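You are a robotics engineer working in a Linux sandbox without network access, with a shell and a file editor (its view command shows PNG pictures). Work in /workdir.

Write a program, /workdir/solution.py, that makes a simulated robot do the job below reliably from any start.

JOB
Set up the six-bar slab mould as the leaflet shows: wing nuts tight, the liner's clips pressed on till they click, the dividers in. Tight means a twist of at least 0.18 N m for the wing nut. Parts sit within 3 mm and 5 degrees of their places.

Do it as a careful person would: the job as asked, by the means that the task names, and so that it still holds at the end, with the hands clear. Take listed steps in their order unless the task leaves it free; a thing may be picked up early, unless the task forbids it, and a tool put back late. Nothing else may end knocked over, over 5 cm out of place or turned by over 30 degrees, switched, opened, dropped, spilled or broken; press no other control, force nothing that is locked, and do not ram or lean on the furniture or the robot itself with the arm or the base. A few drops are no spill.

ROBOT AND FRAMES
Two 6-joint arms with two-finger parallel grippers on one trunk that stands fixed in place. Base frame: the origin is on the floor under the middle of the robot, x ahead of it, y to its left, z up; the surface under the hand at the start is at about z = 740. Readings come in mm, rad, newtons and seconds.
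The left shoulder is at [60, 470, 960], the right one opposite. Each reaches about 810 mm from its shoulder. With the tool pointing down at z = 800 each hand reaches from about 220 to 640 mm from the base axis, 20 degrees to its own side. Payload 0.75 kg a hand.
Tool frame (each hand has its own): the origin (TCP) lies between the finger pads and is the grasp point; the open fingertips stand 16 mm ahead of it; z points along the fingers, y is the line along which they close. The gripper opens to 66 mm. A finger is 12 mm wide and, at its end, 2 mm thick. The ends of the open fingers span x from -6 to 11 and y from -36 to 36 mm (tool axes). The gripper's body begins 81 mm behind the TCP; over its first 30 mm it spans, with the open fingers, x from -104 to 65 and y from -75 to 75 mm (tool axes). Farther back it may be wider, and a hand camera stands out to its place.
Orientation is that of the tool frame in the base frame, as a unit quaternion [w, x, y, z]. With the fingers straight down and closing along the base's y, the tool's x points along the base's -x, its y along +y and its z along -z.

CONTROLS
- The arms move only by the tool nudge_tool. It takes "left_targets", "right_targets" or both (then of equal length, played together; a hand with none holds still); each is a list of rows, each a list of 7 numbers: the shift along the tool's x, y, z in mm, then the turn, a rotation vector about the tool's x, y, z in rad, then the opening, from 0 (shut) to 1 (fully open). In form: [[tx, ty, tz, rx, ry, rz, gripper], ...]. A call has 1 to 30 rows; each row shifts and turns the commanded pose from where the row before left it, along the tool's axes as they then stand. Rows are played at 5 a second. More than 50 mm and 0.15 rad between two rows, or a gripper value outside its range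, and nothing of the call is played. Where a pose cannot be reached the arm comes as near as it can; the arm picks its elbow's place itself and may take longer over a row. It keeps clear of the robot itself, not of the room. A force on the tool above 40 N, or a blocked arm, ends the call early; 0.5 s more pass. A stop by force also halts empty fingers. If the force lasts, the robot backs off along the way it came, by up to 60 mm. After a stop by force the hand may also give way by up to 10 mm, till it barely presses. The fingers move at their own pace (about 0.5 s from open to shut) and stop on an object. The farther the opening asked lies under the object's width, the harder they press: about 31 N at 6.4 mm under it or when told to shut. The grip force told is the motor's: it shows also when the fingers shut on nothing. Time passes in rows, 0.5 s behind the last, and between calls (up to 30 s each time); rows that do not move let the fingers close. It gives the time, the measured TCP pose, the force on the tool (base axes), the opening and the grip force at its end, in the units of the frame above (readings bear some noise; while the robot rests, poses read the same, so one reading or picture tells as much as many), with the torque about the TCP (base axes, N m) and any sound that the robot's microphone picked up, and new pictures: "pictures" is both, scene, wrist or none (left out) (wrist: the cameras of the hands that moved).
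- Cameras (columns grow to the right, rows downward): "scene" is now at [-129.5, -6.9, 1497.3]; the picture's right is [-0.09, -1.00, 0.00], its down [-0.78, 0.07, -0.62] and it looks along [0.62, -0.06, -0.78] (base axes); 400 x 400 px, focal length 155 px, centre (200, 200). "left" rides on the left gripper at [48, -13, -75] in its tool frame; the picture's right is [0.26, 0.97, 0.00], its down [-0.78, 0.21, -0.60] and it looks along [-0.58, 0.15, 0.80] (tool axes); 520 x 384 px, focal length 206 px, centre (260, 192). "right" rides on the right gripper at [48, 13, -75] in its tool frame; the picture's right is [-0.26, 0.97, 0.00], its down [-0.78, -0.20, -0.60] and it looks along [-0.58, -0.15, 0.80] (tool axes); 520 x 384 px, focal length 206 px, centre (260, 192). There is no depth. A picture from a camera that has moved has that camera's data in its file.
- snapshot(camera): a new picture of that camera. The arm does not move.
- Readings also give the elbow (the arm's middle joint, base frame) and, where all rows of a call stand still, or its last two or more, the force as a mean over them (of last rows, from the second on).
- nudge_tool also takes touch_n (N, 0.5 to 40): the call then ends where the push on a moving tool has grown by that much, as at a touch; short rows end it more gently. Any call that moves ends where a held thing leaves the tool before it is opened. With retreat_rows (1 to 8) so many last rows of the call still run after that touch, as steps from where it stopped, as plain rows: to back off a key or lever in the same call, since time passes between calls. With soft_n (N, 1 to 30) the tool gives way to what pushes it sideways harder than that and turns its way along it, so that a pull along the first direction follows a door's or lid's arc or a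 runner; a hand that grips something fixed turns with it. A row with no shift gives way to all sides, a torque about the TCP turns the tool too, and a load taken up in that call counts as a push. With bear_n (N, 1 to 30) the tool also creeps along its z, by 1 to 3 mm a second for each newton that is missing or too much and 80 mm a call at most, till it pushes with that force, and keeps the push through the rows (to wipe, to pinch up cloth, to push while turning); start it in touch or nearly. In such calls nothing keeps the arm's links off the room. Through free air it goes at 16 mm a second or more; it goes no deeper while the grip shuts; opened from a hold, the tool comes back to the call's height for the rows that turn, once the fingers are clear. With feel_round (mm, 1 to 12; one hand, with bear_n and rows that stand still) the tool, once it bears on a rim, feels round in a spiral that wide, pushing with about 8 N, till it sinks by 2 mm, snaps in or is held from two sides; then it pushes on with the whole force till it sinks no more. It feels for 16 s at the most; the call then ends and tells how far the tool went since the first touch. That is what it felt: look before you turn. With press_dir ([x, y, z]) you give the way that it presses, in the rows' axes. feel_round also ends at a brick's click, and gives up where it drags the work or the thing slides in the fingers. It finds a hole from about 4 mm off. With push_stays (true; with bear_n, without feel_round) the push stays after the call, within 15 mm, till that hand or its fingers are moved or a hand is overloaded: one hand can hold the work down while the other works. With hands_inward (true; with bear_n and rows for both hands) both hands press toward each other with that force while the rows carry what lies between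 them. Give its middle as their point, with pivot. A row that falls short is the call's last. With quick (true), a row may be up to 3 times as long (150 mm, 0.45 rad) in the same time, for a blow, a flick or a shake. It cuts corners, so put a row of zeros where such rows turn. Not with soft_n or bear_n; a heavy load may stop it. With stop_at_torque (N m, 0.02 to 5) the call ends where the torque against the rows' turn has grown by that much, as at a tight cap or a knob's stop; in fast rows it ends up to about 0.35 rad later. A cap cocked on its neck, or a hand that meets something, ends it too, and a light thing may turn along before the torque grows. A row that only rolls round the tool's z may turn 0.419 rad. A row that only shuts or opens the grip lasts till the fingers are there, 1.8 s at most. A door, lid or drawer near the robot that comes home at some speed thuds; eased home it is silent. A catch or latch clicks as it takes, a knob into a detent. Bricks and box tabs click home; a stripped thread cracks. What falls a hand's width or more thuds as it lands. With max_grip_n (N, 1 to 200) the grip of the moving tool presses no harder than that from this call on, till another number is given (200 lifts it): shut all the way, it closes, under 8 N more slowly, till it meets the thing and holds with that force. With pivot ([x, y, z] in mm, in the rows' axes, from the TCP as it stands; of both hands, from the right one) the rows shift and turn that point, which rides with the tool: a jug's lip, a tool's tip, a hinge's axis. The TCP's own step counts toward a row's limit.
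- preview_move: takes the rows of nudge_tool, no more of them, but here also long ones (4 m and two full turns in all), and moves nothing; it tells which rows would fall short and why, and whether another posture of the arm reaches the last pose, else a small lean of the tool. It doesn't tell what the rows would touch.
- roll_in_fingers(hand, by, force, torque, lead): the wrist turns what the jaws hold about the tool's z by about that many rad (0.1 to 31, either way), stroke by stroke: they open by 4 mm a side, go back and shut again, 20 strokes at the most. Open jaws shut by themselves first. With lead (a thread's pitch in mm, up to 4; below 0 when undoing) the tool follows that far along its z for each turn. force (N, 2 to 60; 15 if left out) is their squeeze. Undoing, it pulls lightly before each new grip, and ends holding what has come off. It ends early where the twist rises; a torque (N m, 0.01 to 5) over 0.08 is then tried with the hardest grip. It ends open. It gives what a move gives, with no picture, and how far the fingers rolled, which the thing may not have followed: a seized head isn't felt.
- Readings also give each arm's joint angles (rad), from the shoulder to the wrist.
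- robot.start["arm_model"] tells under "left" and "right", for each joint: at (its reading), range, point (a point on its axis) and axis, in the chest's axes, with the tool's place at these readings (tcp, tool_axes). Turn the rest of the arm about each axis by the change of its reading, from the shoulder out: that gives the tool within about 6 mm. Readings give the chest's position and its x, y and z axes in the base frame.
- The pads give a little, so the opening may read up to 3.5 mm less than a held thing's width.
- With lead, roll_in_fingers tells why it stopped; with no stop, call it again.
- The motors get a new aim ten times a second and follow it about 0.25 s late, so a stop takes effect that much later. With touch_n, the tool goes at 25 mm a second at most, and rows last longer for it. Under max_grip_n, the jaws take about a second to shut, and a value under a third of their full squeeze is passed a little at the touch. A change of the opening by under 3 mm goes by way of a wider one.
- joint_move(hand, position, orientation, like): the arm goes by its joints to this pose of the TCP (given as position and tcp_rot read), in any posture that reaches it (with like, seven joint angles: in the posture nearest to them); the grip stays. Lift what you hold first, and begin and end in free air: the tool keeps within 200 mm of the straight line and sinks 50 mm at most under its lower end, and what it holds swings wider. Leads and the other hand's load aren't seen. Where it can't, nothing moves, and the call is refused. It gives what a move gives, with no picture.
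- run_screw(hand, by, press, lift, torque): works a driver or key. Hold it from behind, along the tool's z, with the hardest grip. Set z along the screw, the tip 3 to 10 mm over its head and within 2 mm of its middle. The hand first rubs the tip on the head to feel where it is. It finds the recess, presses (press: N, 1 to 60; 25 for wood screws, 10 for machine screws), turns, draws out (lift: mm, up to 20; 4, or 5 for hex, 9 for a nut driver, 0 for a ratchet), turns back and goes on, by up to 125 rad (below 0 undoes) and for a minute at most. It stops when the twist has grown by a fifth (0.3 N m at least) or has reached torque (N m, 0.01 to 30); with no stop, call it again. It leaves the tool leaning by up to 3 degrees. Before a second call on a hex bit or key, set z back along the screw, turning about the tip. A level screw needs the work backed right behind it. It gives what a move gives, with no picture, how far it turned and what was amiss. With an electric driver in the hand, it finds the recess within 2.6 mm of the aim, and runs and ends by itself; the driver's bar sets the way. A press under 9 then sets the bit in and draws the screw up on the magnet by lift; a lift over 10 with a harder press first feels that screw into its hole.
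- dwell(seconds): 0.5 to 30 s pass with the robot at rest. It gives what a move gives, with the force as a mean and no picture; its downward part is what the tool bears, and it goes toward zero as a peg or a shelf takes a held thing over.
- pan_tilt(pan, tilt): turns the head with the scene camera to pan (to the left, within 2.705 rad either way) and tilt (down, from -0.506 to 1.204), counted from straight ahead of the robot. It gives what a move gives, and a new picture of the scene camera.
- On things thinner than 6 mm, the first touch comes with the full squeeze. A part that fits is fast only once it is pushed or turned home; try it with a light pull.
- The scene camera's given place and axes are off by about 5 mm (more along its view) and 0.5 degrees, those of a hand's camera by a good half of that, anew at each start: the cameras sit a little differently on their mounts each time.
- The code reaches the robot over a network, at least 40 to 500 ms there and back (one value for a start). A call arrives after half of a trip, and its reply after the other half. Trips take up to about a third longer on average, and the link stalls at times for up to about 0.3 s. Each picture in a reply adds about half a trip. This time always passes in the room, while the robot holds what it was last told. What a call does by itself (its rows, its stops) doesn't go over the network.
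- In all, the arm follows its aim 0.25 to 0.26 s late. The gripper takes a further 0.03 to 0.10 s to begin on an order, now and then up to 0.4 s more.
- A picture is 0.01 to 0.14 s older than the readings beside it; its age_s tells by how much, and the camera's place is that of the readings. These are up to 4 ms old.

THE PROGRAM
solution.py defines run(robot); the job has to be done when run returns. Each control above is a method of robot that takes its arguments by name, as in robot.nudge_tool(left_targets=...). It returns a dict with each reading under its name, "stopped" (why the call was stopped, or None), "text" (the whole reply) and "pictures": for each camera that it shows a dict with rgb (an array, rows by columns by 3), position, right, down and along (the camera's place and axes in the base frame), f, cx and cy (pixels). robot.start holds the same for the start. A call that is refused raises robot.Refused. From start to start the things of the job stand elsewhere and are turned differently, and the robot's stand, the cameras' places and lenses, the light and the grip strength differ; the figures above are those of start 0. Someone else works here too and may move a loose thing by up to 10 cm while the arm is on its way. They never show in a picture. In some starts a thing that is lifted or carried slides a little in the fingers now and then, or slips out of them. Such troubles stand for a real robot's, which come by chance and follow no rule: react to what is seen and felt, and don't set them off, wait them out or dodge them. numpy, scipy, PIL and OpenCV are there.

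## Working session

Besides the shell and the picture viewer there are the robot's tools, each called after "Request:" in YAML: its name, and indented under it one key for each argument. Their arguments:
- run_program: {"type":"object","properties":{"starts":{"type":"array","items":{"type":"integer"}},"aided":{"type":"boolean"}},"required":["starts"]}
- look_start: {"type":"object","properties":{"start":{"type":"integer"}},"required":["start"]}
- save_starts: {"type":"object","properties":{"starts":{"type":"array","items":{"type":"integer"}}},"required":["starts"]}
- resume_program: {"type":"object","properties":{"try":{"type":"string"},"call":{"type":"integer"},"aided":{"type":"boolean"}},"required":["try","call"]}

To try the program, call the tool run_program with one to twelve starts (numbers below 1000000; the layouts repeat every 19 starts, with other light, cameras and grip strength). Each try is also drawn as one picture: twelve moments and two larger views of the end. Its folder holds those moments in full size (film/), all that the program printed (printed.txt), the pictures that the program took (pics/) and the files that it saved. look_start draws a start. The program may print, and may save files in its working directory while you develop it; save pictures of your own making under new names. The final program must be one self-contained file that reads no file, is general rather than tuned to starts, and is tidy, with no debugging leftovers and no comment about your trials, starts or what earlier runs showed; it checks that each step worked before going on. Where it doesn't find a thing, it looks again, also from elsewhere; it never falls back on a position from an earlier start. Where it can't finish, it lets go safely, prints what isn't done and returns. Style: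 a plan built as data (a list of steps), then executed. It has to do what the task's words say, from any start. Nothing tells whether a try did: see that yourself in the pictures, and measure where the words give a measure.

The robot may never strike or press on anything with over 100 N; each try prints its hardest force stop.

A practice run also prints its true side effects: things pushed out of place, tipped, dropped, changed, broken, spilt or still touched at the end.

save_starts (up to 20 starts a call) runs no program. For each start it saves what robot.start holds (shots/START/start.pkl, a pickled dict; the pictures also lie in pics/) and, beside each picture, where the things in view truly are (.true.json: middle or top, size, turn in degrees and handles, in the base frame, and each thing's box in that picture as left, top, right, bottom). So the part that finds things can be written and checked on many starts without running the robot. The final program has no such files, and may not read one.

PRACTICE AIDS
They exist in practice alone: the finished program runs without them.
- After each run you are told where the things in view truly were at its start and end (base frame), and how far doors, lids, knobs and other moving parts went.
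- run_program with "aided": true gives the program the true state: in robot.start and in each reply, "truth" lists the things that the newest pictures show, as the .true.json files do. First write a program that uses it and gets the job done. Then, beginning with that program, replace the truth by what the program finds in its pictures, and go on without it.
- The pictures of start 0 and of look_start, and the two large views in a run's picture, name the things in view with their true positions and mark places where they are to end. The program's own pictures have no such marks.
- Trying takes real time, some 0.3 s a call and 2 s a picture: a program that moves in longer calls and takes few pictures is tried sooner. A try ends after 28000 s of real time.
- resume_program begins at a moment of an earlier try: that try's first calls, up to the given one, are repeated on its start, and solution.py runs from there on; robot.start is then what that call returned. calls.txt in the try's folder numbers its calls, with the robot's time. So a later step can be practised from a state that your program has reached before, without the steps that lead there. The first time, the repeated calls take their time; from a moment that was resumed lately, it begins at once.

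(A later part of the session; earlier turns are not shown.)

```bash
cd /workdir; cat src/g_*.py; cat dev/full.py; cat skip.txt; cat tn.py
```

```text
# ---------------------------------------------------------------- finding things

BACKDROPS = [MATERIALS.index(name) for name in ('table', 'green', 'base', 'wood', 'batten', 'white', 'blue')]
LOOK_ALIKE = {'wood': ('wood', 'base', 'batten', 'hole'), 'blue': ('blue',), 'white': ('white',),
              'steel': ('steel', 'black', 'hole', 'room'), 'black': ('steel', 'black', 'hole', 'room')}


def map_of(view, image, xs, ys, z):
    """An image laid on the plane at height z; NaN where that is out of view, or behind the robot or a known thing."""
    local = apply(inverse(view.camera), np.stack(np.broadcast_arrays(xs[:, None], ys, z), -1))
    pixels = view.pixels(local)
    covered = (lookup(view.hidden, pixels, 1.0) > 0.01) | (lookup(view.depth, pixels) < local[..., 2] - 6)
    return np.where(covered, np.nan, lookup(image, pixels))


def board_maps(picture, xs, ys):
    """Two maps that are positive where a picture shows the board's green and the base's pale wood, else negative."""
    view = View(picture, read_camera(picture))
    view.hidden[view.rgb.max(2) < 55] = 1
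    light, (_, redness, blueness) = view.tones[..., 0], np.moveaxis(view.tones - np.median(view.tones, (0, 1)), -1, 0)
    green = ramp(-redness, 0.06, 0.22)
    pale = np.maximum(ramp(light, 5.15, 5.4), ramp(redness - blueness, 0.4, 0.8) * ramp(light, 4.8, 5.1))
    return [np.nan_to_num(map_of(view, image, xs, ys, 749 + z) - 0.5) for image, z in ((green, 0), (pale, BASE_TOP))]


def find_board(pictures):
    """The rough pose of the green board, with the pale base on it, in the robot's frame."""
    xs, ys = np.arange(100.0, 900, 4), np.arange(-760.0, 760, 4)
    green, pale = np.sum([board_maps(picture, xs, ys) for picture in pictures], 0, np.float32)
    x, y = np.meshgrid(np.arange(-200.0, 201, 4), np.arange(-480.0, 481, 4), indexing='ij')
    best = (-np.inf,)
    for yaw in np.arange(-8, 9) * DEGREE:
        u, v = x * np.cos(yaw) + y * np.sin(yaw), y * np.cos(yaw) - x * np.sin(yaw)
        score = 0
        for image, inside in ((green, np.minimum(150 - np.abs(u), 425 - np.abs(v))),
                              (pale, np.minimum(95 - np.abs(u - BASE_X), 145 - np.abs(v)))):
            rim = (np.clip(inside / 4, -1, 1) * (np.abs(inside) < 35)).astype(np.float32)
            score = score + cv2.matchTemplate(image, rim, cv2.TM_CCORR)
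        i, j = np.unravel_index(score.argmax(), score.shape)
        best = max(best, (score[i, j], xs[i] + 200, ys[j] + 480, yaw))
    return shift(best[1], best[2], 749) @ turn(2, best[3])


def ramp(values, low, high):
    return np.clip((values - low) / (high - low), 0, 1)


def grown(mask, pixels):
    return cv2.dilate(mask.astype(np.uint8), np.ones((2 * pixels + 1,) * 2)) > 0


def ground(x, y):
    """The height of the board or the table at a place."""
    return np.where((np.abs(x) < 150) & (np.abs(y) < 425), 0.0, TABLE)


def strangeness(view, material, faces_up):
    """How much each pixel differs from the bare surface that should be there."""
    result, small = np.full(material.shape, np.inf, np.float32), view.tones[::4, ::4]
    for index, up in product(BACKDROPS, (True, False)):
        region, hue = (material == index) & (faces_up == up), (TOP_TONES if up else SIDE_TONES)[index, 1:]
        bare = (region & (view.hidden == 0))[::4, ::4] & (norm(small[..., 1:] - hue) < 1.5 * HUE_SPREAD[index])
        if bare.sum() > 20:
            usual = middle = np.median(small[bare], 0)
            for width in (0.35, 0.2, 0.12):
                weight = bare * np.exp(-(norm(small - usual) / width) ** 2)
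                total, weight = (cv2.GaussianBlur(image, (0, 0), 5) for image in (small * weight[..., None], weight))
                usual = (total + 0.02 * middle) / (weight[..., None] + 0.02)
            distance = norm((view.tones - cv2.resize(usual, tuple(view.size))) * np.float32([1, 1.5, 1.5]))
            result = np.where(grown(region, 4), np.minimum(result, distance), result)
    return result


def shown(view, material):
    """For each pixel, from 0 to 1, whether it has the colour of wood, of a divider or of the liner's rim."""
    warmth = view.tones[..., 1] - view.tones[..., 2]
    if material == 'wood':
        return ramp(warmth, 0.45, 0.85) * (0.3 + 0.7 * ramp(view.tones[..., 0] - np.median(view.tones[..., 0]), -0.35, 0))
    if material == 'blue':
        return ramp(-warmth, 0.3, 0.7)
    return ramp(cv2.morphologyEx(view.tones[..., 0], cv2.MORPH_TOPHAT, np.ones((11, 11))), 0.04, 0.25) * ramp(-warmth, -0.6, -0.35)


def new_edges(view, kind, things):
    """For each pixel, from 0 to 1, whether a sharp edge in the colour of a kind shows; NaN where known things have edges."""
    depth, behind, faces_up = view.backdrop(things)
    other_face, farther, contrast = (cv2.morphologyEx(image.astype(np.float32), cv2.MORPH_GRADIENT, np.ones((3, 3)))
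                                     for image in (2 * behind + faces_up, depth, view.tones))
    busy = grown((other_face > 0) | (farther > 25) | (behind == MATERIALS.index('wood')) & faces_up, 2)
    sharp = ramp(norm(contrast) - cv2.blur(norm(contrast), (13, 13)), 0.05, 0.16) * ~busy * (view.hidden == 0)
    sharp *= grown(shown(view, kind.material) > 0.2, 3) if kind.lying else 1
    return np.where(busy, np.nan, cv2.dilate(sharp, np.ones((3, 3))))


def evidence(view, kind, things):
    """For each pixel, from 0 to 1, whether it shows the material of a kind; NaN where a known thing looks alike."""
    depth, behind, faces_up = view.backdrop(things)
    view.depth = depth.astype(np.float32)
    if kind.small:
        warmth = view.tones[..., 1] - view.tones[..., 2]
        likely = ramp(strangeness(view, behind, faces_up), 0.08, 0.3) * ramp(-np.abs(warmth - 0.1), -0.9, -0.6)
    else:
        likely = shown(view, kind.material)
    alike = grown(np.isin(behind, [MATERIALS.index(name) for name in LOOK_ALIKE[kind.material]]), 3)
    return np.where(alike, np.nan, cv2.dilate(likely.astype(np.float32), np.ones((2, 2)))).astype(np.float32)


def stencil(kind, pose, cell):
    """Weights that add up what lies within the outline of a part's upper half, less what lies round it."""
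    size = int((kind.shape.radius + 10) / cell)
    inside, top = np.zeros((2 * size + 1,) * 2, np.uint8), apply(pose, kind.shape.points)[:, 2].max()
    for points in (apply(pose, solid.points) for solid in kind.shape.solids):
        if points[:, 2].max() > 0.45 * top:
            cv2.fillConvexPoly(inside, cv2.convexHull(np.int32((points[:, 1::-1] / cell + size) * 8)), 1, shift=3)
    gap = ndimage.distance_transform_edt(inside == 0) * cell
    around = (gap > 1.5 * cell) & (gap < 10 + cell)
    return (inside / inside.sum() - around / around.sum()).astype(np.float32)


def agreement(views, clues, xs, ys, z):
    """A map of how far all views agree that there is something at height z."""
    layers = np.array([map_of(view, clue, xs, ys, z) for view, clue in zip(views, clues)])
    total = np.nansum(np.log(0.15 + layers), 0) + 0.7 * np.log(0.3)
    return (np.exp(total / (np.isfinite(layers).sum(0) + 0.7)) - 0.15).astype(np.float32)


def without_lines(image, length):
    """Takes out lines along the board's axes that are so many cells long: edges and shadows."""
    return image - np.maximum(*(ndimage.grey_opening(image, size) for size in ((1, length), (length, 1))))


def guesses(views, clues, kind, things, xs, ys):
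    """Poses in an area at which the views agree on the material and outline of a kind, the likeliest first."""
    cell, shares, turns = (1.5, (0.3, 0.85), 12) if kind.small else (2.5, (1.0,), 60)
    xs, ys = (np.arange(low, high, cell, dtype=np.float32) for low, high in (xs, ys))
    floor = heights(things, xs, ys) if kind.small else ground(xs[:, None], ys)
    best, which, poses = np.zeros(floor.shape, np.float32), np.zeros(floor.shape, int), []
    for rest in kind.rests()[:1 if kind.small else 2]:
        height = apply(rest, kind.shape.points)[:, 2].max()
        maps = [np.mean([agreement(views, clues, xs, ys, level + share * height) for share in shares], 0)
                for level in ([floor] if kind.small else [0, TABLE])]
        maps = [without_lines(maps[0], 55)] if kind.small else maps
        for pose in turn(2, np.arange(turns) * np.pi / turns) @ rest:
            matches = [cv2.filter2D(image, -1, stencil(kind, pose, cell), borderType=cv2.BORDER_CONSTANT) for image in maps]
            match = np.where(floor == 0, matches[0], matches[-1])
            which[match > best], best = len(poses), np.maximum(best, match)
            poses.append(pose)
    best[leaflet_height(xs[:, None], ys) > 30] = 0
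    if kind.small:
        best[grown(floor > 5, 6)] *= 0.5  # known things cast shadows
    while best.max() > 0.1:
        i, j = np.unravel_index(best.argmax(), best.shape)
        pose = shift(xs[i], ys[j], floor[i, j]) @ poses[which[i, j]]
        yield pose
        outline = cv2.convexHull(apply(pose, kind.shape.points)[:, 1::-1].astype(np.float32))
        taken = cv2.fillConvexPoly(np.zeros(best.shape, np.uint8), np.int32((outline - (ys[0], xs[0])) / cell), 1)
        best[grown(taken, 5)] = 0


def on_line(point, way):
    return frame(Rotation.align_vectors([way], [X])[0].as_matrix(), point)


def layings(shape):
    """Poses in which one of the long edges of a shape's box runs along the x axis, through the origin."""
    edges = [edge[::s] for edge in block(*zip(shape.low, shape.high), 'room').edges for s in BOTH if norm(edge[1] - edge[0]) > 100]
    places = [on_line(start + share * (end - start), unit(end - start)) for start, end in edges for share in np.linspace(0.1, 0.9, 17)]
    return (turn(0, np.arange(0, 360, 10) * DEGREE)[:, None] @ inverse(np.array(places))).reshape(-1, 4, 4)


def tumbled(views, kind, things, xs, ys):
    """Poses of any slant that a large part may have in an area: laid along lines in space on which the views show edges."""
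    cell, shape, clues = 3.0, kind.shape, [new_edges(view, kind, things) for view in views]
    xs, ys, zs = (np.arange(low, high, cell, dtype=np.float32) for low, high in (xs, ys, (TABLE, 160)))
    space = np.stack([np.nansum([map_of(view, clue, xs, ys, z) - 0.3 for view, clue in zip(views, clues)], 0) for z in zs], -1)
    space = np.sqrt(np.maximum(space, 0)) * (leaflet_height(xs[:, None], ys) < 30)[..., None]
    corner, dots = np.array([xs[0], ys[0], zs[0]]), shape.dots[::len(shape.dots) // 90]

    def support(points):
        return ndimage.map_coordinates(space, ((points - corner) / cell).T, order=1).mean(0)

    peaks = corner + cell * np.column_stack(np.unravel_index(np.argpartition(-space, 2000, None)[:2000], space.shape))
    starts, ends = peaks[RANDOM.integers(2000, size=(2, 60000))]
    ways = unit(ends - starts)
    worth = support(starts[:, None] + ways[:, None] * np.arange(0, 90, 7)[:, None]) * (norm(ends - starts) > 20)
    for _ in range(6):
        start, way = starts[worth.argmax()], ways[worth.argmax()]
        poses = on_line(start + 42 * way, way) @ layings(shape)
        for size in (4, 3, 2, 1):
            poses = poses[np.argsort(-support(apply(poses, dots)))[:30]]
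            steps = np.array([from_vector(step) for step in RANDOM.standard_normal((30, 6)) * size / np.repeat((1, 70), 3)])
            poses = np.concatenate([poses, (poses[:, None] @ steps).reshape(-1, 4, 4)])
        yield poses[support(apply(poses, dots)).argmax()]
        worth[(norm(np.cross(starts - start, way)) < 16) & (np.abs(ways @ way) > 0.95)] = 0


def best_views(views, points, things, count):
    """The views that show most of some points, from near by and from different sides."""
    worth, directions = [], []
    for view in views:
        local = apply(inverse(view.camera), points)
        depth = cast(view.camera, things, local[:, :2] / np.maximum(local[:, 2:], 1))[0]
        shown = (lookup(view.hidden, view.pixels(local)[None], 1.0)[0] == 0) & (depth > local[:, 2] - 3) & (local[:, 2] > 20)
        worth.append(shown.mean() ** 2 / norm(local).mean())
        directions.append(unit(view.camera[:3, 3] - points.mean(0)))
    worth, chosen = np.array(worth), []
    while worth.max() > 0 and len(chosen) < count:
        chosen.append(worth.argmax())
        worth *= 1 - 0.5 * np.exp(-(norm(np.array(directions) - directions[chosen[-1]]) / 0.3) ** 2)
        worth[chosen] = 0
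    return [views[i] for i in chosen]


def about_middle(kind, pose, covariance):
    """A covariance that is given about a part's middle in the board's axes, in the part's own axes."""
    carry = adjoint(frame(pose[:3, :3].T, kind.shape.centre))
    return carry @ covariance @ carry.T


def overlaps(kind, pose, things):
    """Whether a part at this pose would be inside something else."""
    points = apply(pose, np.vstack([0.7 * solid.skin(kind.shape.radius / 5) + 0.3 * solid.points.mean(0) for solid in kind.shape.solids]))
    for shape, other in things:
        local = apply(inverse(other), points)
        inside = norm(local - shape.centre) < 0.8 * shape.radius if shape.radius < 40 else depth_outside(shape, local) < -1.5
        if inside.mean() > 0.15:
            return True
    return False


def identify(views, kind, guess, things, enough):
    """The best fit of a kind near a guess. It is tried in more and more poses until a share of its edges is `enough`."""
    views = best_views(views, apply(guess, kind.shape.skin(kind.shape.radius / 3)), things, 5)
    middle, fits = apply(guess, kind.shape.centre), []

    def attempt(pose, covariance, tries=1):
        fit = best_fit(views, kind.shape, pose, about_middle(kind, pose, covariance), things, tries)
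        if fit and fit.count > 25 and not overlaps(kind, fit.pose, things):
            fits.append(fit)
            fits.sort(key=lambda fit: -fit.merit - 0.03 * fit.pose[2, 2])

    if kind.small:
        place = shift(*middle[:2], apply(guess, kind.shape.points)[:, 2].min()) @ turn(2, heading(guess))
        rounds = [[place @ turn(2, yaw * DEGREE) @ rest for yaw in range(0, 360 if number else 180, 45)]
                  for number, rest in enumerate(kind.rests())]
    else:
        flips = [turn(axis, np.pi) for axis in range(3)]
        poses = [guess] + [guess @ frame(None, kind.shape.centre) @ flip @ frame(None, -kind.shape.centre) for flip in flips]
        rounds = [[pose for pose in poses if kind is not LINER or pose[2, 2] > -0.5]]  # upside down it has too few edges to tell
    for poses in rounds:
        for pose in poses:
            attempt(pose, spread((5, 5, 3), (9, 9, 14)) if kind.small else spread((4, 4, 2), 2))
        if fits and fits[0].share >= enough:
            return fits[0]
    for fit in fits[:3]:
        attempt(fit.pose, spread(3, 14) if kind.small else spread(6, 4), 4)
    return fits[0] if fits else None


def find(views, kind, things, area, count, hints=()):
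    """Fits of up to so many parts of a kind that are not among the known things; `hints` are poses to try first."""
    clues, fits = [evidence(view, kind, things) for view in views], []
    likely = islice(guesses(views, clues, kind, things, *area), count + 2 + 8 * kind.small)
    for guess in chain(hints, likely, () if kind.small else tumbled(views, kind, things, *area)):
        fit = identify(views, kind, guess, things + [(kind.shape, fit.pose) for fit in fits], 0.62)
        fits += [fit] if fit and fit.merit > (0.55 if kind is NUT else 0.5) else []
        if sum(fit.merit > (0.62 if kind is NUT else 0.54) for fit in fits) >= count:
            break
    return sorted(fits, key=lambda fit: -fit.merit)[:count]


STOCK = {LONG_WALL: 2, END_WALL: 2, LINER: 1, LONG_DIVIDER: 1, SHORT_DIVIDER: 2, CLIP: 4, NUT: 4}  # the large ones first
WORK_AREA = np.array([(-200, 330), (-600, 600)])
SURVEY_SPOTS = np.array([(30, 20), (0, 80), (-120, 40), (-120, 200), (-120, 340), (-100, 460), (0, 330), (80, 460),
                         (130, 330), (90, 190)])  # of the left hand; those of the right one are mirrored


class Finder(Mover):
    """Looks for parts."""

    def discover(self, views, kind, area, hints=()):
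        """Notes the parts of a kind that the views show in an area and that are not known yet."""
        wanted = STOCK[kind] - sum(part.kind is kind for part in self.world.parts)
        fits = find(views, kind, self.world.things(), area, wanted, hints) if wanted else []
        for fit in fits:
            note('found', kind.name, fit.share * 100, apply(fit.pose, kind.shape.centre), np.degrees(np.arccos(fit.pose[2, 2])))
            pose = max((fit.pose @ twin for twin in kind.twins), key=lambda pose: pose[2, 2])
            self.world.add(kind, pose, about_middle(kind, pose, spread(1.5, 3 if kind.small else 1)))
        return fits

    def explore(self):
        """Looks over the whole table with both hands; a second time it does so from other places."""
        views = []
        for arm in self.world.arms:
            self.park(self.world.other(arm))
            spots = SURVEY_SPOTS + RANDOM.uniform(-50, 50, SURVEY_SPOTS.shape) * self.world.surveyed
            views += self.survey(arm, spots * (1, arm.side))
        if min(arm.sightings for arm in self.world.arms) < 10:
            raise Trouble('the hand cameras do not find the board')
        for kind in STOCK:
            self.discover(views, kind, WORK_AREA)
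        self.world.surveyed = True

    def circle(self, target, distances, slant, count):
        """Pictures of a point from different sides, by the free hand that gets there best."""
        def ease(arm):
            return np.sort(np.r_[self.viewpoints(arm, target, distances)[1], np.full(100, 20)])[:100].mean()
        arm, terrain = min((arm for arm in self.world.arms if not arm.held), key=ease), Terrain(self.world)
        views = []
        for _ in range(count):
            joints, cost, directions = self.viewpoints(arm, target, distances)
            cost += (np.arccos(directions[:, 2]) / DEGREE - slant) ** 2 / 300
            cost += 5 * (terrain.clearance(target + directions[:, None] * np.arange(30, 140, 6)[:, None], 1) < 0)
            for view in views:
                cost += 5 * np.exp(-(norm(directions - unit(view.camera[:3, 3] - target)) / (slant * DEGREE)) ** 2)
            views.append(self.travel(arm, self.first_free(arm, joints, cost), grip=FULL_OPENING, look=True))
        return views

    def seek(self, part, hints):
        """Looks for a lost part round the place where it was last."""
        target = np.r_[np.clip(part.middle[:2], *WORK_AREA.T), 20]
        area = np.clip(target[:2, None] + np.array([-1, 1]) * (150 + part.kind.shape.radius), WORK_AREA[:, :1], WORK_AREA[:, 1:])
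        views = []
        for distances, slant in (((240, 300), 25), ((200, 260), 45)):
            views += self.circle(target, distances, slant, 3)
            if self.discover(views, part.kind, area, hints):
                return

    def inspect(self, part):
        """Makes sure from close by how a small part lies."""
        views = self.circle(part.middle, (140, 180), 45, 2)
        fit = identify(views, part.kind, part.pose, self.world.things([part]), 0.88)
        note('inspect', fit and (fit.share * 100, apply(fit.pose, part.kind.shape.centre).round(), (heading(fit.pose) / DEGREE).round(), np.degrees(np.arccos(fit.pose[2, 2])).round()), truth_of(ROBOT, part.kind, part.middle))
        if fit is None or fit.share < 0.6:
            self.world.lose(part)
            raise Trouble('the %s is not where it was' % part.kind.name)
        self.world.put(part, fit.pose, about_middle(part.kind, fit.pose, spread(1.5, 3)))
        part.inspected = True
_run = run
def print(*a):
    say('TROUBLE' if ': ' in a[0] and not a[0].startswith('Not') else 'END', *a)
    if not ': ' in a[0] or a[0].startswith('Not'): sys.stdout.write('%s t=%.0f troubles=%d\n' % (a[0][:150], ROBOT.time, TR[0]))
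    else: TR[0] += 1
TR = [0]
class Cut(BaseException): pass
CONF = eval(open('/workdir/skip.txt').read())
def run(robot):
    global ROBOT
    ROBOT = robot = Rec(robot); spy(); conf = CONF.get(startno(), CONF.get(None, {})); drops = dict(conf.get('drop', {})); now = [None]
    def wrap(f, i):
        def g(fitter, step):
            now[0] = i
            say('STEP', step.name, '[%d %.0fs cpu %.0f mem %d]' % (robot.calls, robot.time, time.process_time(), __import__('resource').getrusage(0).ru_maxrss // 1000))
            with open('state_%03d.pkl' % robot.calls, 'wb') as o: P(o).dump((fitter.world, robot.calls, step.name, {}))
            TRIED[step] += 1
            if robot.time > conf.get('cap', 1900): raise Cut
            if TRIED[step] > conf.get('give', 4) or step in DEAD:
                if step.name.startswith('start'): DEAD.append(PLAN[PLAN.index(step) + 1])
                say('GIVEN UP', step.name); sys.stdout.write('gave up %s\n' % step.name)
                if not step.name.startswith(conf.get('pass', ('tighten', 'press'))): raise Cut
                fitter.stand_back(); return None
            try: return f(fitter, step)
            except ValueError: say(traceback.format_exc()); raise
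        return g
    fo = Mover.follow
    def follow(s, arm, stops, **k):
        if arm.held and drops.get(now[0]) is not None and effort(stops[-1] - stops[0]) > 100:
            path = along(stops, 50, 18); share = drops.pop(now[0]); s.play(arm, path[:int(len(path) * share) + 1])
            say('DROP', arm.held.kind.name, arm.held.middle); s.play(arm, [None], grip=min(arm.opening + 8, 66), rest=1); s.play(arm, [None], grip=0, rest=2)
        return fo(s, arm, stops, **k)
    Mover.follow = follow
    for i, step in enumerate(PLAN): step.action = wrap(step.action, i)
    PLAN[:] = [s for i, s in enumerate(PLAN) if i not in conf.get('skip', ())]
    try: _run(robot)
    except Cut: sys.stdout.write('cut t=%.0f\n' % robot.time)
    except Exception: say(traceback.format_exc()); sys.stdout.write('crashed\n')
TRIED, DEAD = Counter(), []
{None:{'cap':620,'give':2,'skip':(2,3,4,5,6,7,8,11,12,13,14,15,16,17,18,19,20,21)},
 42:{'cap':620,'give':2,'skip':(1,3,4,9,10,11,12,13,14,15,16,17,18,19,20,21)},
 43:{'cap':620,'give':2,'skip':(1,3,4,9,10,11,12,13,14,15,16,17,18,19,20,21)}}
import re,sys
on=False
for l in open('runs/%s/log.txt'%sys.argv[1]):
    on|=l.startswith('STEP tighten')
    if not on or re.search(r'\] (nut|lag) ',l) and not (' lag ' in l and abs(float(l.split()[-1]))>8): continue
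    l=re.sub(r'\[(\S+, \S+, \S+), (?:\1, )*\1\]',r'[\1]',l); l=re.sub(r'array|np.float64|; the commanded pose.*|nudge_tool stopped in','',l)
    print(l.rstrip()[:int(sys.argv[2]) if len(sys.argv)>2 else 135])
```

```bash
cd /workdir; ls runs 2>/dev/null | tail -8; ls | head -80; cat sm.sh lg.sh build.py
```

```text
050_start45
050_start48
051_start38
051_start39
051_start42
051_start43
051_start45
051_start49
__pycache__
build.py
cams.pkl
cols.npy
dev
dimfit.py
dimfit2.py
dims.pkl
dims.py
dv.py
e1.py
e2.py
e3.py
e30.py
e31.py
e32.py
e4.py
e5.py
e6.py
ed.py
fb.py
fb2.py
fit.py
geo.py
kin.py
lg.sh
mkviews.py
mont.py
o1.txt
o2.txt
ov.py
p1.py
p2.py
p3.py
p4.py
pics
prog.py
runs
shots
skip.txt
sm.sh
solution.py
src
src_036
src_041
src_042
src_043
src_050
src_050b
start0
states
t1.py
t10.py
t11.py
t12.py
t13.py
t2.pkl
t2.py
t3.py
t4.py
t5.py
t6.py
t7.py
t8.py
t9.py
tn.py
truth.pkl
u1.py
u10.py
u11.py
u12.py
u13.py
u14.py
u15.py
u16.py
u2.py
u20.py
u21.py
u22.py
for d in runs/$1_start*; do echo "== $d $(stat -c %y $d/state_000.pkl | cut -c12-19) $(stat -c %y $d/log.txt | cut -c12-19) $(grep STEP $d/log.txt | tail -1 | cut -c6-)"; grep -h 'TROUBLE\|GIVEN\|^END\|Error' $d/log.txt | cut -c1-170 | sed 's/^TROUBLE //' | uniq -c; done
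for d in runs/$1*; do echo $d; sed 's/stops so far: [0-9]*, the hardest at [0-9]* N *|* *//; s/; the commanded pose is now.*//' $d/log.txt | grep -v 'found\|wring\|^      play\|!! [0-9]* [a-z_]* *$' | sed 's/np.float64//g; s/array//g; s/\(\.[0-9]\)[0-9]\{5,\}/\1/g' | grep -v "${2:-zzzz}" | cut -c1-${3:-150}; done
import sys,glob
src=''.join(open(f).read() for f in sorted(glob.glob('/workdir/src/*.py')))
open('/workdir/prog.py','w').write(src)
if len(sys.argv)>1:
    tail='' if sys.argv[1]=='final' else '\n\n'+''.join(open('/workdir/dev/%s.py'%n).read() for n in ('harness','draw','state'))+'\n'+open('/workdir/dev/%s.py'%sys.argv[1]).read()
    open('/workdir/solution.py','w').write(src+tail)
```

```bash
cd /workdir; python3 tn.py 051_start42 150 | head -70; echo; python3 tn.py 051_start49 150 | tail -40
```

```text
STEP tighten the near left wing nut [84 204s cpu 55 mem 416]
  [85 208s] lag 21.0
  [87 213s] stroke left 6.0 12.6 11.2 lean 0.2 300 [-0. 0.1 0.3] (([-33., 129.,  92.]), -117.0, 0)
  [88 218s] turn 20 -8.0 [0.12, 0.07, 0.07] [-1.7, 1.1, -2.7] 11.2 [-0.1 -0.1 -0.2]
  [92 228s] stroke left 5.2 12.6 11.9 lean 10.2 325 [-0.2 -0.3 0.2] (([-34., 129.,  91.]), -55.0, 0)
  [93 233s] turn 22 -4.8 [0.09, 0.0, 0.06] [4.3, -5.0, -1.3] 11.9 [ 0.3 0.1 -0.2]
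  [97 243s] stroke left 4.3 35 31.7 lean 0.2 285 [-0.6 -0.4 -2. ] (([-34., 129.,  90.]), -17.0, 0)
  [98 248s] turn 19 -10.1 [0.15, 0.07, 0.09] [1.8, -1.6, -4.8] 31.7 [-0.4 -0. -1.9]
  [102 258s] stroke left 3.5 12.6 11.3 lean 9.7 300 [ 2.6 -0.4 -1. ] (([-35., 129.,  89.]), 58.0, 0)
  [103 263s] turn 20 -6.3 [0.12, 0.04, 0.07] [4.0, -5.6, -1.9] 11.3 [-2. 1.3 -2. ]
  [107 273s] stroke left 2.7 12.6 11.9 lean 9.6 325 [ 1.6 0.3 -0.7] (([-35., 129.,  88.]), 121.0, 0)
  [108 279s] turn 22 -6.1 [0.1, 0.03, 0.07] [4.6, -5.1, -2.6] 11.9 [-0.9 0.8 -1.7]
  [112 289s] stroke left 1.8 35 31.9 lean 0.1 285 [ 0.4 -0.2 -1.2] (([-35., 129.,  87.]), 158.0, 0)
  [113 293s] turn 19 -7.8 [-0.2, 0.1, 0.08] [0.8, -1.3, -2.6] 31.9 [-0.1 0.2 -1.3]
  [117 304s] stroke left 1.0 12.6 11.2 lean 0.2 290 [-0.4 0.2 -0.5] (([-34., 129.,  86.]), -123.0, 0)
  [119 312s] turn 34 -6.1 [0.03, 0.0, 0.06] [1.6, -1.8, -1.9] 11.2 [ 1.2 0.1 -1. ]
  [123 322s] stroke left 0.2 12.6 11.9 lean 10.2 -5 [ 0.7 0.4 -0.3] (([-34., 129.,  86.]), -52.0, 0)
  [127 329s] stroke left 0.2 12.6 11.2 lean 10.0 320 [0.4 0.5 1. ] (([-34., 129.,  86.]), -54.0, 0)
   !! 128  row 17 (left hand): the torque grew by the amount asked
      play 128 left 64 e [ -84.  160. -292.  213.  392. 4000.] w 11.5 [ 0.82  0.52  1.57  0.04  0.86 -2.94]
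  [128 335s] turn 64 -7.4 [0.05, 0.04, 0.06] [3.1, -2.3, 3.3] 11.5 [3.2 0.7 0.6]
  [130 337s] turn 1 -35.1 [0.03, 0.11, 0.34] [-4.7, 4.0, 3.3] 11.8 [0.5 1. 0.5]
  [131 338s] turn 1 -43.7 [0.0, -0.16, 0.47] [-5.3, 5.3, 2.4] 12.1 [1.5 1.2 0.5]
  [132 339s] turn 1 -42.5 [-0.17, -0.04, 0.48] [-6.2, 6.0, 0.6] 12.1 [1.5 1. 0.7]
  [133 340s] turn 1 -46.5 [-0.05, -0.2, 0.51] [-5.4, 5.4, 0.7] 12.1 [1.6 1. 0.7]
STEP start the near right wing nut [136 345s cpu 62 mem 416]
  [138 354s] inspect (93.31509661886265, ([-69., 419.,   9.]), (31.0), (1.0)) (([-69., 418.,   9.]), 31.0, 0)
  [142 363s] took wing nut [ 1. -1.] left w 12.6 11.9 True lean 40.6 [-0.2 -0.5 2.3]
  [143 365s] approach left early 0.0 lean 40.0 cost 0.6
  [146 376s] align [-0.5 0.6 -0.1] [0.5 0.7 0.2] 0
  [149 381s] pull 3.0 91.2 [-0.7 -0.5 9.3]
STEP tighten the near right wing nut [153 385s cpu 70 mem 416]
  [155 392s] lag -21.2
  [157 398s] stroke right 6.1 35 33.5 lean 0.2 290 [-0.4 0. 0.4] (([ -35., -127.,   91.]), 80.0, 0)
  [158 402s] turn 20 -10.8 [-0.07, -0.19, 0.11] [-1.5, -0.7, -3.3] 33.5 [ 0.8 0.3 -0. ]
  [162 412s] stroke right 5.3 12.6 11.3 lean 10.2 300 [-0.3 -0.6 -1. ] (([ -34., -128.,   91.]), 153.0, 0)
  [163 417s] turn 20 -1.1 [0.1, 0.14, 0.04] [7.0, 4.9, -5.1] 11.2 [ 0.4 0.2 -1.6]
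  [167 428s] stroke right 4.5 12.6 11.9 lean 0.1 325 [-0.3 0.1 -0.6] (([ -34., -128.,   90.]), -145.0, 0)
  [168 433s] turn 22 -8.7 [0.1, -0.08, 0.09] [-1.0, -1.2, -3.1] 11.9 [-0.9 0.1 -1.1]
  [172 444s] stroke right 3.6 35 33.5 lean 10.1 285 [ 1.1 -0.4 -0.2] (([ -35., -128.,   89.]), -109.0, 0)
  [173 448s] turn 19 -6.4 [0.06, 0.23, 0.1] [4.2, 3.4, -1.8] 33.5 [-0.6 -1.1 -1.2]
  [177 458s] stroke right 2.8 12.6 11.3 lean 9.9 295 [ 0.7 -0.3 -0.4] (([ -35., -128.,   88.]), -33.0, 0)
  [178 463s] turn 20 -7.7 [-0.06, 0.06, 0.08] [4.4, 3.3, -3.2] 11.3 [-0.2 -0.9 -1.1]
  [182 473s] stroke right 2.0 12.6 11.9 lean 0.2 325 [-0.5 0.4 -0.3] (([ -35., -128.,   87.]), 35.0, 0)
  [183 478s] turn 22 -8.7 [0.02, -0.1, 0.09] [-0.4, -1.0, -4.7] 11.9 [-0.3 0.7 -0.8]
  [187 488s] stroke right 1.1 35 33.5 lean 9.9 285 [ 0.9 -0.1 -0.4] (([ -34., -128.,   86.]), 71.0, 0)
  [188 495s] turn 30 -3.6 [0.09, 0.28, 0.08] [4.2, 2.5, -1.8] 33.4 [-0.6 -1.2 -1.4]
  [192 505s] stroke right 0.3 12.6 11.3 lean 10.0 295 [ 0.4 -0.2 0.1] (([ -35., -128.,   86.]), 149.0, 0)
   !! 193  row 24 (right hand): the torque grew by the amount asked
      play 193 right 59 e [   41.   207.  -369.  -110.   502. -3081.] w 11.4 [0.74 0.42 1.75 0.03 0.8  2.94]
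  [193 514s] turn 59 3.4 [-0.07, 0.06, -0.04] [1.7, 2.0, 0.7] 11.4 [1.8 2.9 0.2]
  [195 516s] turn 1 -35.8 [-0.01, -0.09, 0.38] [-4.0, -4.9, 0.5] 11.8 [0.6 0.3 0.1]
  [196 517s] turn 1 -40.0 [-0.04, -0.19, 0.44] [-4.3, -4.8, 1.0] 12.1 [0.8 0.6 0.1]
  [197 518s] turn 1 -44.3 [-0.11, 0.01, 0.46] [6.0, 5.6, -2.5] 12.2 [1. 0.5 0.1]
  [198 519s] turn 1 -50.0 [-0.21, -0.07, 0.54] [7.7, 6.3, -1.4] 12.4 [1. 0.3 0.1]
END The mould is set up.

  [104 253s] turn 9 -3.8 [0.07, -0.1, 0.09] [-11.9, 4.2, 0.3] 11.4 [-0.4 -0.1 -1.4]
  [108 261s] stroke left 4.3 35 31.9 lean 29.8 110 [-1.6 -0.3 -3.2] (([113., 129.,  90.]), 102.0, 0)
  [109 264s] turn 8 14.8 [0.06, -0.35, 0.01] [-9.5, 3.1, -0.9] 31.5 [-0.2 -0.1 -3.9]
  [113 272s] stroke left 3.9 12.6 11.4 lean 29.9 115 [-0.2 -0.1 -1.5] (([113., 129.,  90.]), -4.0, 0)
  [114 275s] turn 8 -1.9 [0.11, -0.03, 0.03] [-8.6, 3.3, 0.1] 11.4 [ 0.1 -0.5 -1.8]
  [118 283s] stroke left 3.6 12.6 11.4 lean 35.9 135 [-0.6 0.1 -1.9] (([113., 129.,  89.]), -122.0, 0)
  [119 286s] turn 9 0.2 [-0.03, -0.06, 0.04] [-8.2, 2.0, 0.9] 11.4 [-0.1 -1.1 -1.5]
  [123 294s] stroke left 3.3 35 31.9 lean 29.9 110 [-1.2 0.1 -2.5] (([113., 129.,  89.]), 104.0, 0)
  [124 297s] turn 8 10.4 [-0.01, -0.36, 0.07] [-10.1, 3.0, 0.1] 31.9 [-0.1 -0.3 -3.1]
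  [128 305s] stroke left 2.9 12.6 11.4 lean 29.9 115 [-0.7 0.4 -1.6] (([113., 129.,  89.]), -2.0, 0)
  [129 308s] turn 8 -6.2 [0.09, -0.14, 0.14] [-8.7, 2.5, 0.1] 11.4 [ 0.1 -0.3 -1.7]
  [133 316s] stroke left 2.6 12.6 11.4 lean 30.1 -5 [ 0.5 0.5 -1.6] (([113., 129.,  88.]), -120.0, 0)
  [137 323s] stroke left 2.6 12.6 11.4 lean 36.0 135 [ 0.1 0.7 -0.7] (([113., 129.,  88.]), -124.0, 0)
  [138 326s] turn 9 -0.5 [-0.1, -0.11, 0.09] [-8.6, 2.6, 0.5] 11.4 [-0.4 -2.8 -0.6]
  [142 334s] stroke left 2.3 35 33.4 lean 29.9 110 [-1.3 0.7 -0.6] (([113., 129.,  88.]), 102.0, 0)
  [143 337s] turn 8 0.2 [0.06, -0.07, 0.03] [-8.2, 3.1, 0.9] 33.4 [ 0.3 0.2 -1.3]
  [147 345s] stroke left 1.9 12.6 11.4 lean 30.1 115 [-1.3 0.5 -0.2] (([113., 129.,  88.]), -2.0, 0)
  [148 348s] turn 8 -2.6 [0.02, -0.04, 0.05] [-7.1, 3.7, 0.7] 11.4 [ 0.4 0.4 -0.8]
  [152 356s] stroke left 1.6 12.6 11.4 lean 36.2 -5 [ 1.8 0.2 -1.2] (([113., 129.,  87.]), -119.0, 0)
  [156 363s] stroke left 1.6 12.6 11.4 lean 36.0 135 [ 2.2 -0.7 1.2] (([113., 129.,  87.]), -122.0, 0)
  [157 365s] turn 9 -11.7 [-0.02, 0.08, 0.09] [-10.8, 3.6, 2.5] 11.4 [-1.4 -1.8 1.8]
  [161 374s] stroke left 1.3 35 33.4 lean 30.0 110 [ 1.3 -0.5 -0. ] (([113., 129.,  87.]), 103.0, 0)
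  [162 376s] turn 8 -9.2 [0.06, 0.04, 0.08] [-9.3, 2.8, 2.2] 33.4 [-1.1 -1.3 -0.3]
  [166 384s] stroke left 0.9 12.6 11.4 lean 30.0 115 [ 0.9 -0.8 -0.5] (([113., 129.,  87.]), -2.0, 0)
  [167 387s] turn 8 -2.1 [0.0, -0.05, 0.05] [-10.2, 3.9, 1.0] 11.4 [-1.4 -1.5 -0. ]
  [171 396s] stroke left 0.6 12.6 11.4 lean 36.6 -5 [ 2.4 -0.6 -0.9] (([113., 129.,  86.]), -118.0, 0)
  [175 404s] stroke left 0.6 35 33.4 lean 29.6 70 [-2.1 -0.4 -0.8] (([113., 129.,  86.]), -118.0, 0)
  [176 406s] turn 8 -2.6 [0.05, -0.1, 0.08] [-11.0, 3.7, 0.7] 11.4 [0.7 2.4 0. ]
  [179 412s] lag -70.3
  [181 416s] stroke left 0.4 35 33.4 lean 30.0 110 [-0.6 -0.5 0.6] (([114., 129.,  86.]), 105.0, 0)
  [182 422s] turn 22 -6.8 [0.04, -0.16, 0.16] [-11.3, 4.5, -0.3] 33.4 [-0.8 0.2 -0.4]
  [186 431s] stroke left 0.1 12.6 11.4 lean 30.0 115 [-0.1 -0.2 1. ] (([115., 129.,  86.]), -1.0, 0)
   !! 187  row 19 (left hand): the torque grew by the amount asked
      play 187 left 23 e [  43. -213.  416.  -44. -411.  377.] w 11.4 [ 0.4   1.06  0.64  0.48  1.31 -1.37]
  [187 438s] turn 23 10.8 [0.02, 0.04, -0.14] [3.9, -1.0, 3.6] 11.4 [-2.1 -1.5 0.8]
  [189 440s] turn 1 -26.1 [0.14, -0.14, 0.39] [-9.0, 2.7, 1.8] 12.2 [-1.1 -1.5 0.9]
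  [190 441s] turn 1 -32.8 [0.24, -0.01, 0.4] [-6.7, 1.6, 1.8] 12.9 [-1.3 -1.7 1. ]
  [191 442s] turn 1 -37.4 [0.12, -0.15, 0.51] [-12.5, 3.9, 1.4] 13.3 [-1.6 -1.7 1. ]
  [192 443s] turn 1 -46.2 [0.08, -0.09, 0.57] [-13.0, 4.5, 1.6] 13.7 [-1.9 -2. 0.9]
END The mould is set up.
```

```bash
cd /workdir; grep -h 'jump.*\(wing nut\|clip\)' runs/04[5-9]*/log.txt runs/05*/log.txt | sed 's/np.float64//g; s/array//g' | cut -c1-130 | head -70; grep -n 'jump.*wing nut' runs/050_start45/log.txt | cut -c1-150
```

```text
  [497 1093s] jump right clip 51.1 133 71.9 126 [-0.05 -1.24 -0.36 -0.06 0. -0. ]
  [535 1188s] jump right clip 49.0 114 65.8 132 [ 4.13 0.7 1.31 0.02 -0.22 0. ]
  [171 396s] jump left wing nut 58.7 66 79.3 75 [ 2.77 -0.17 3.09 0. 0.02 0.01]
  [356 795s] jump left wing nut 51.3 62 63.6 101 [ 3.18 -0.17 -8.65 -0. 0.02 -0. ]
  [87 225s] jump right wing nut 21.0 26 94.4 21 [ 1.27 -0.08 3.11 -0. 0.08 0. ]
71:  [171 396s] jump left wing nut 58.7 66 79.3 75 [ 2.77 -0.17 3.09 0. 0.02 0.01]
211:  [356 795s] jump left wing nut 51.3 62 63.6 101 [ 3.18 -0.17 -8.65 -0. 0.02 -0. ]
```

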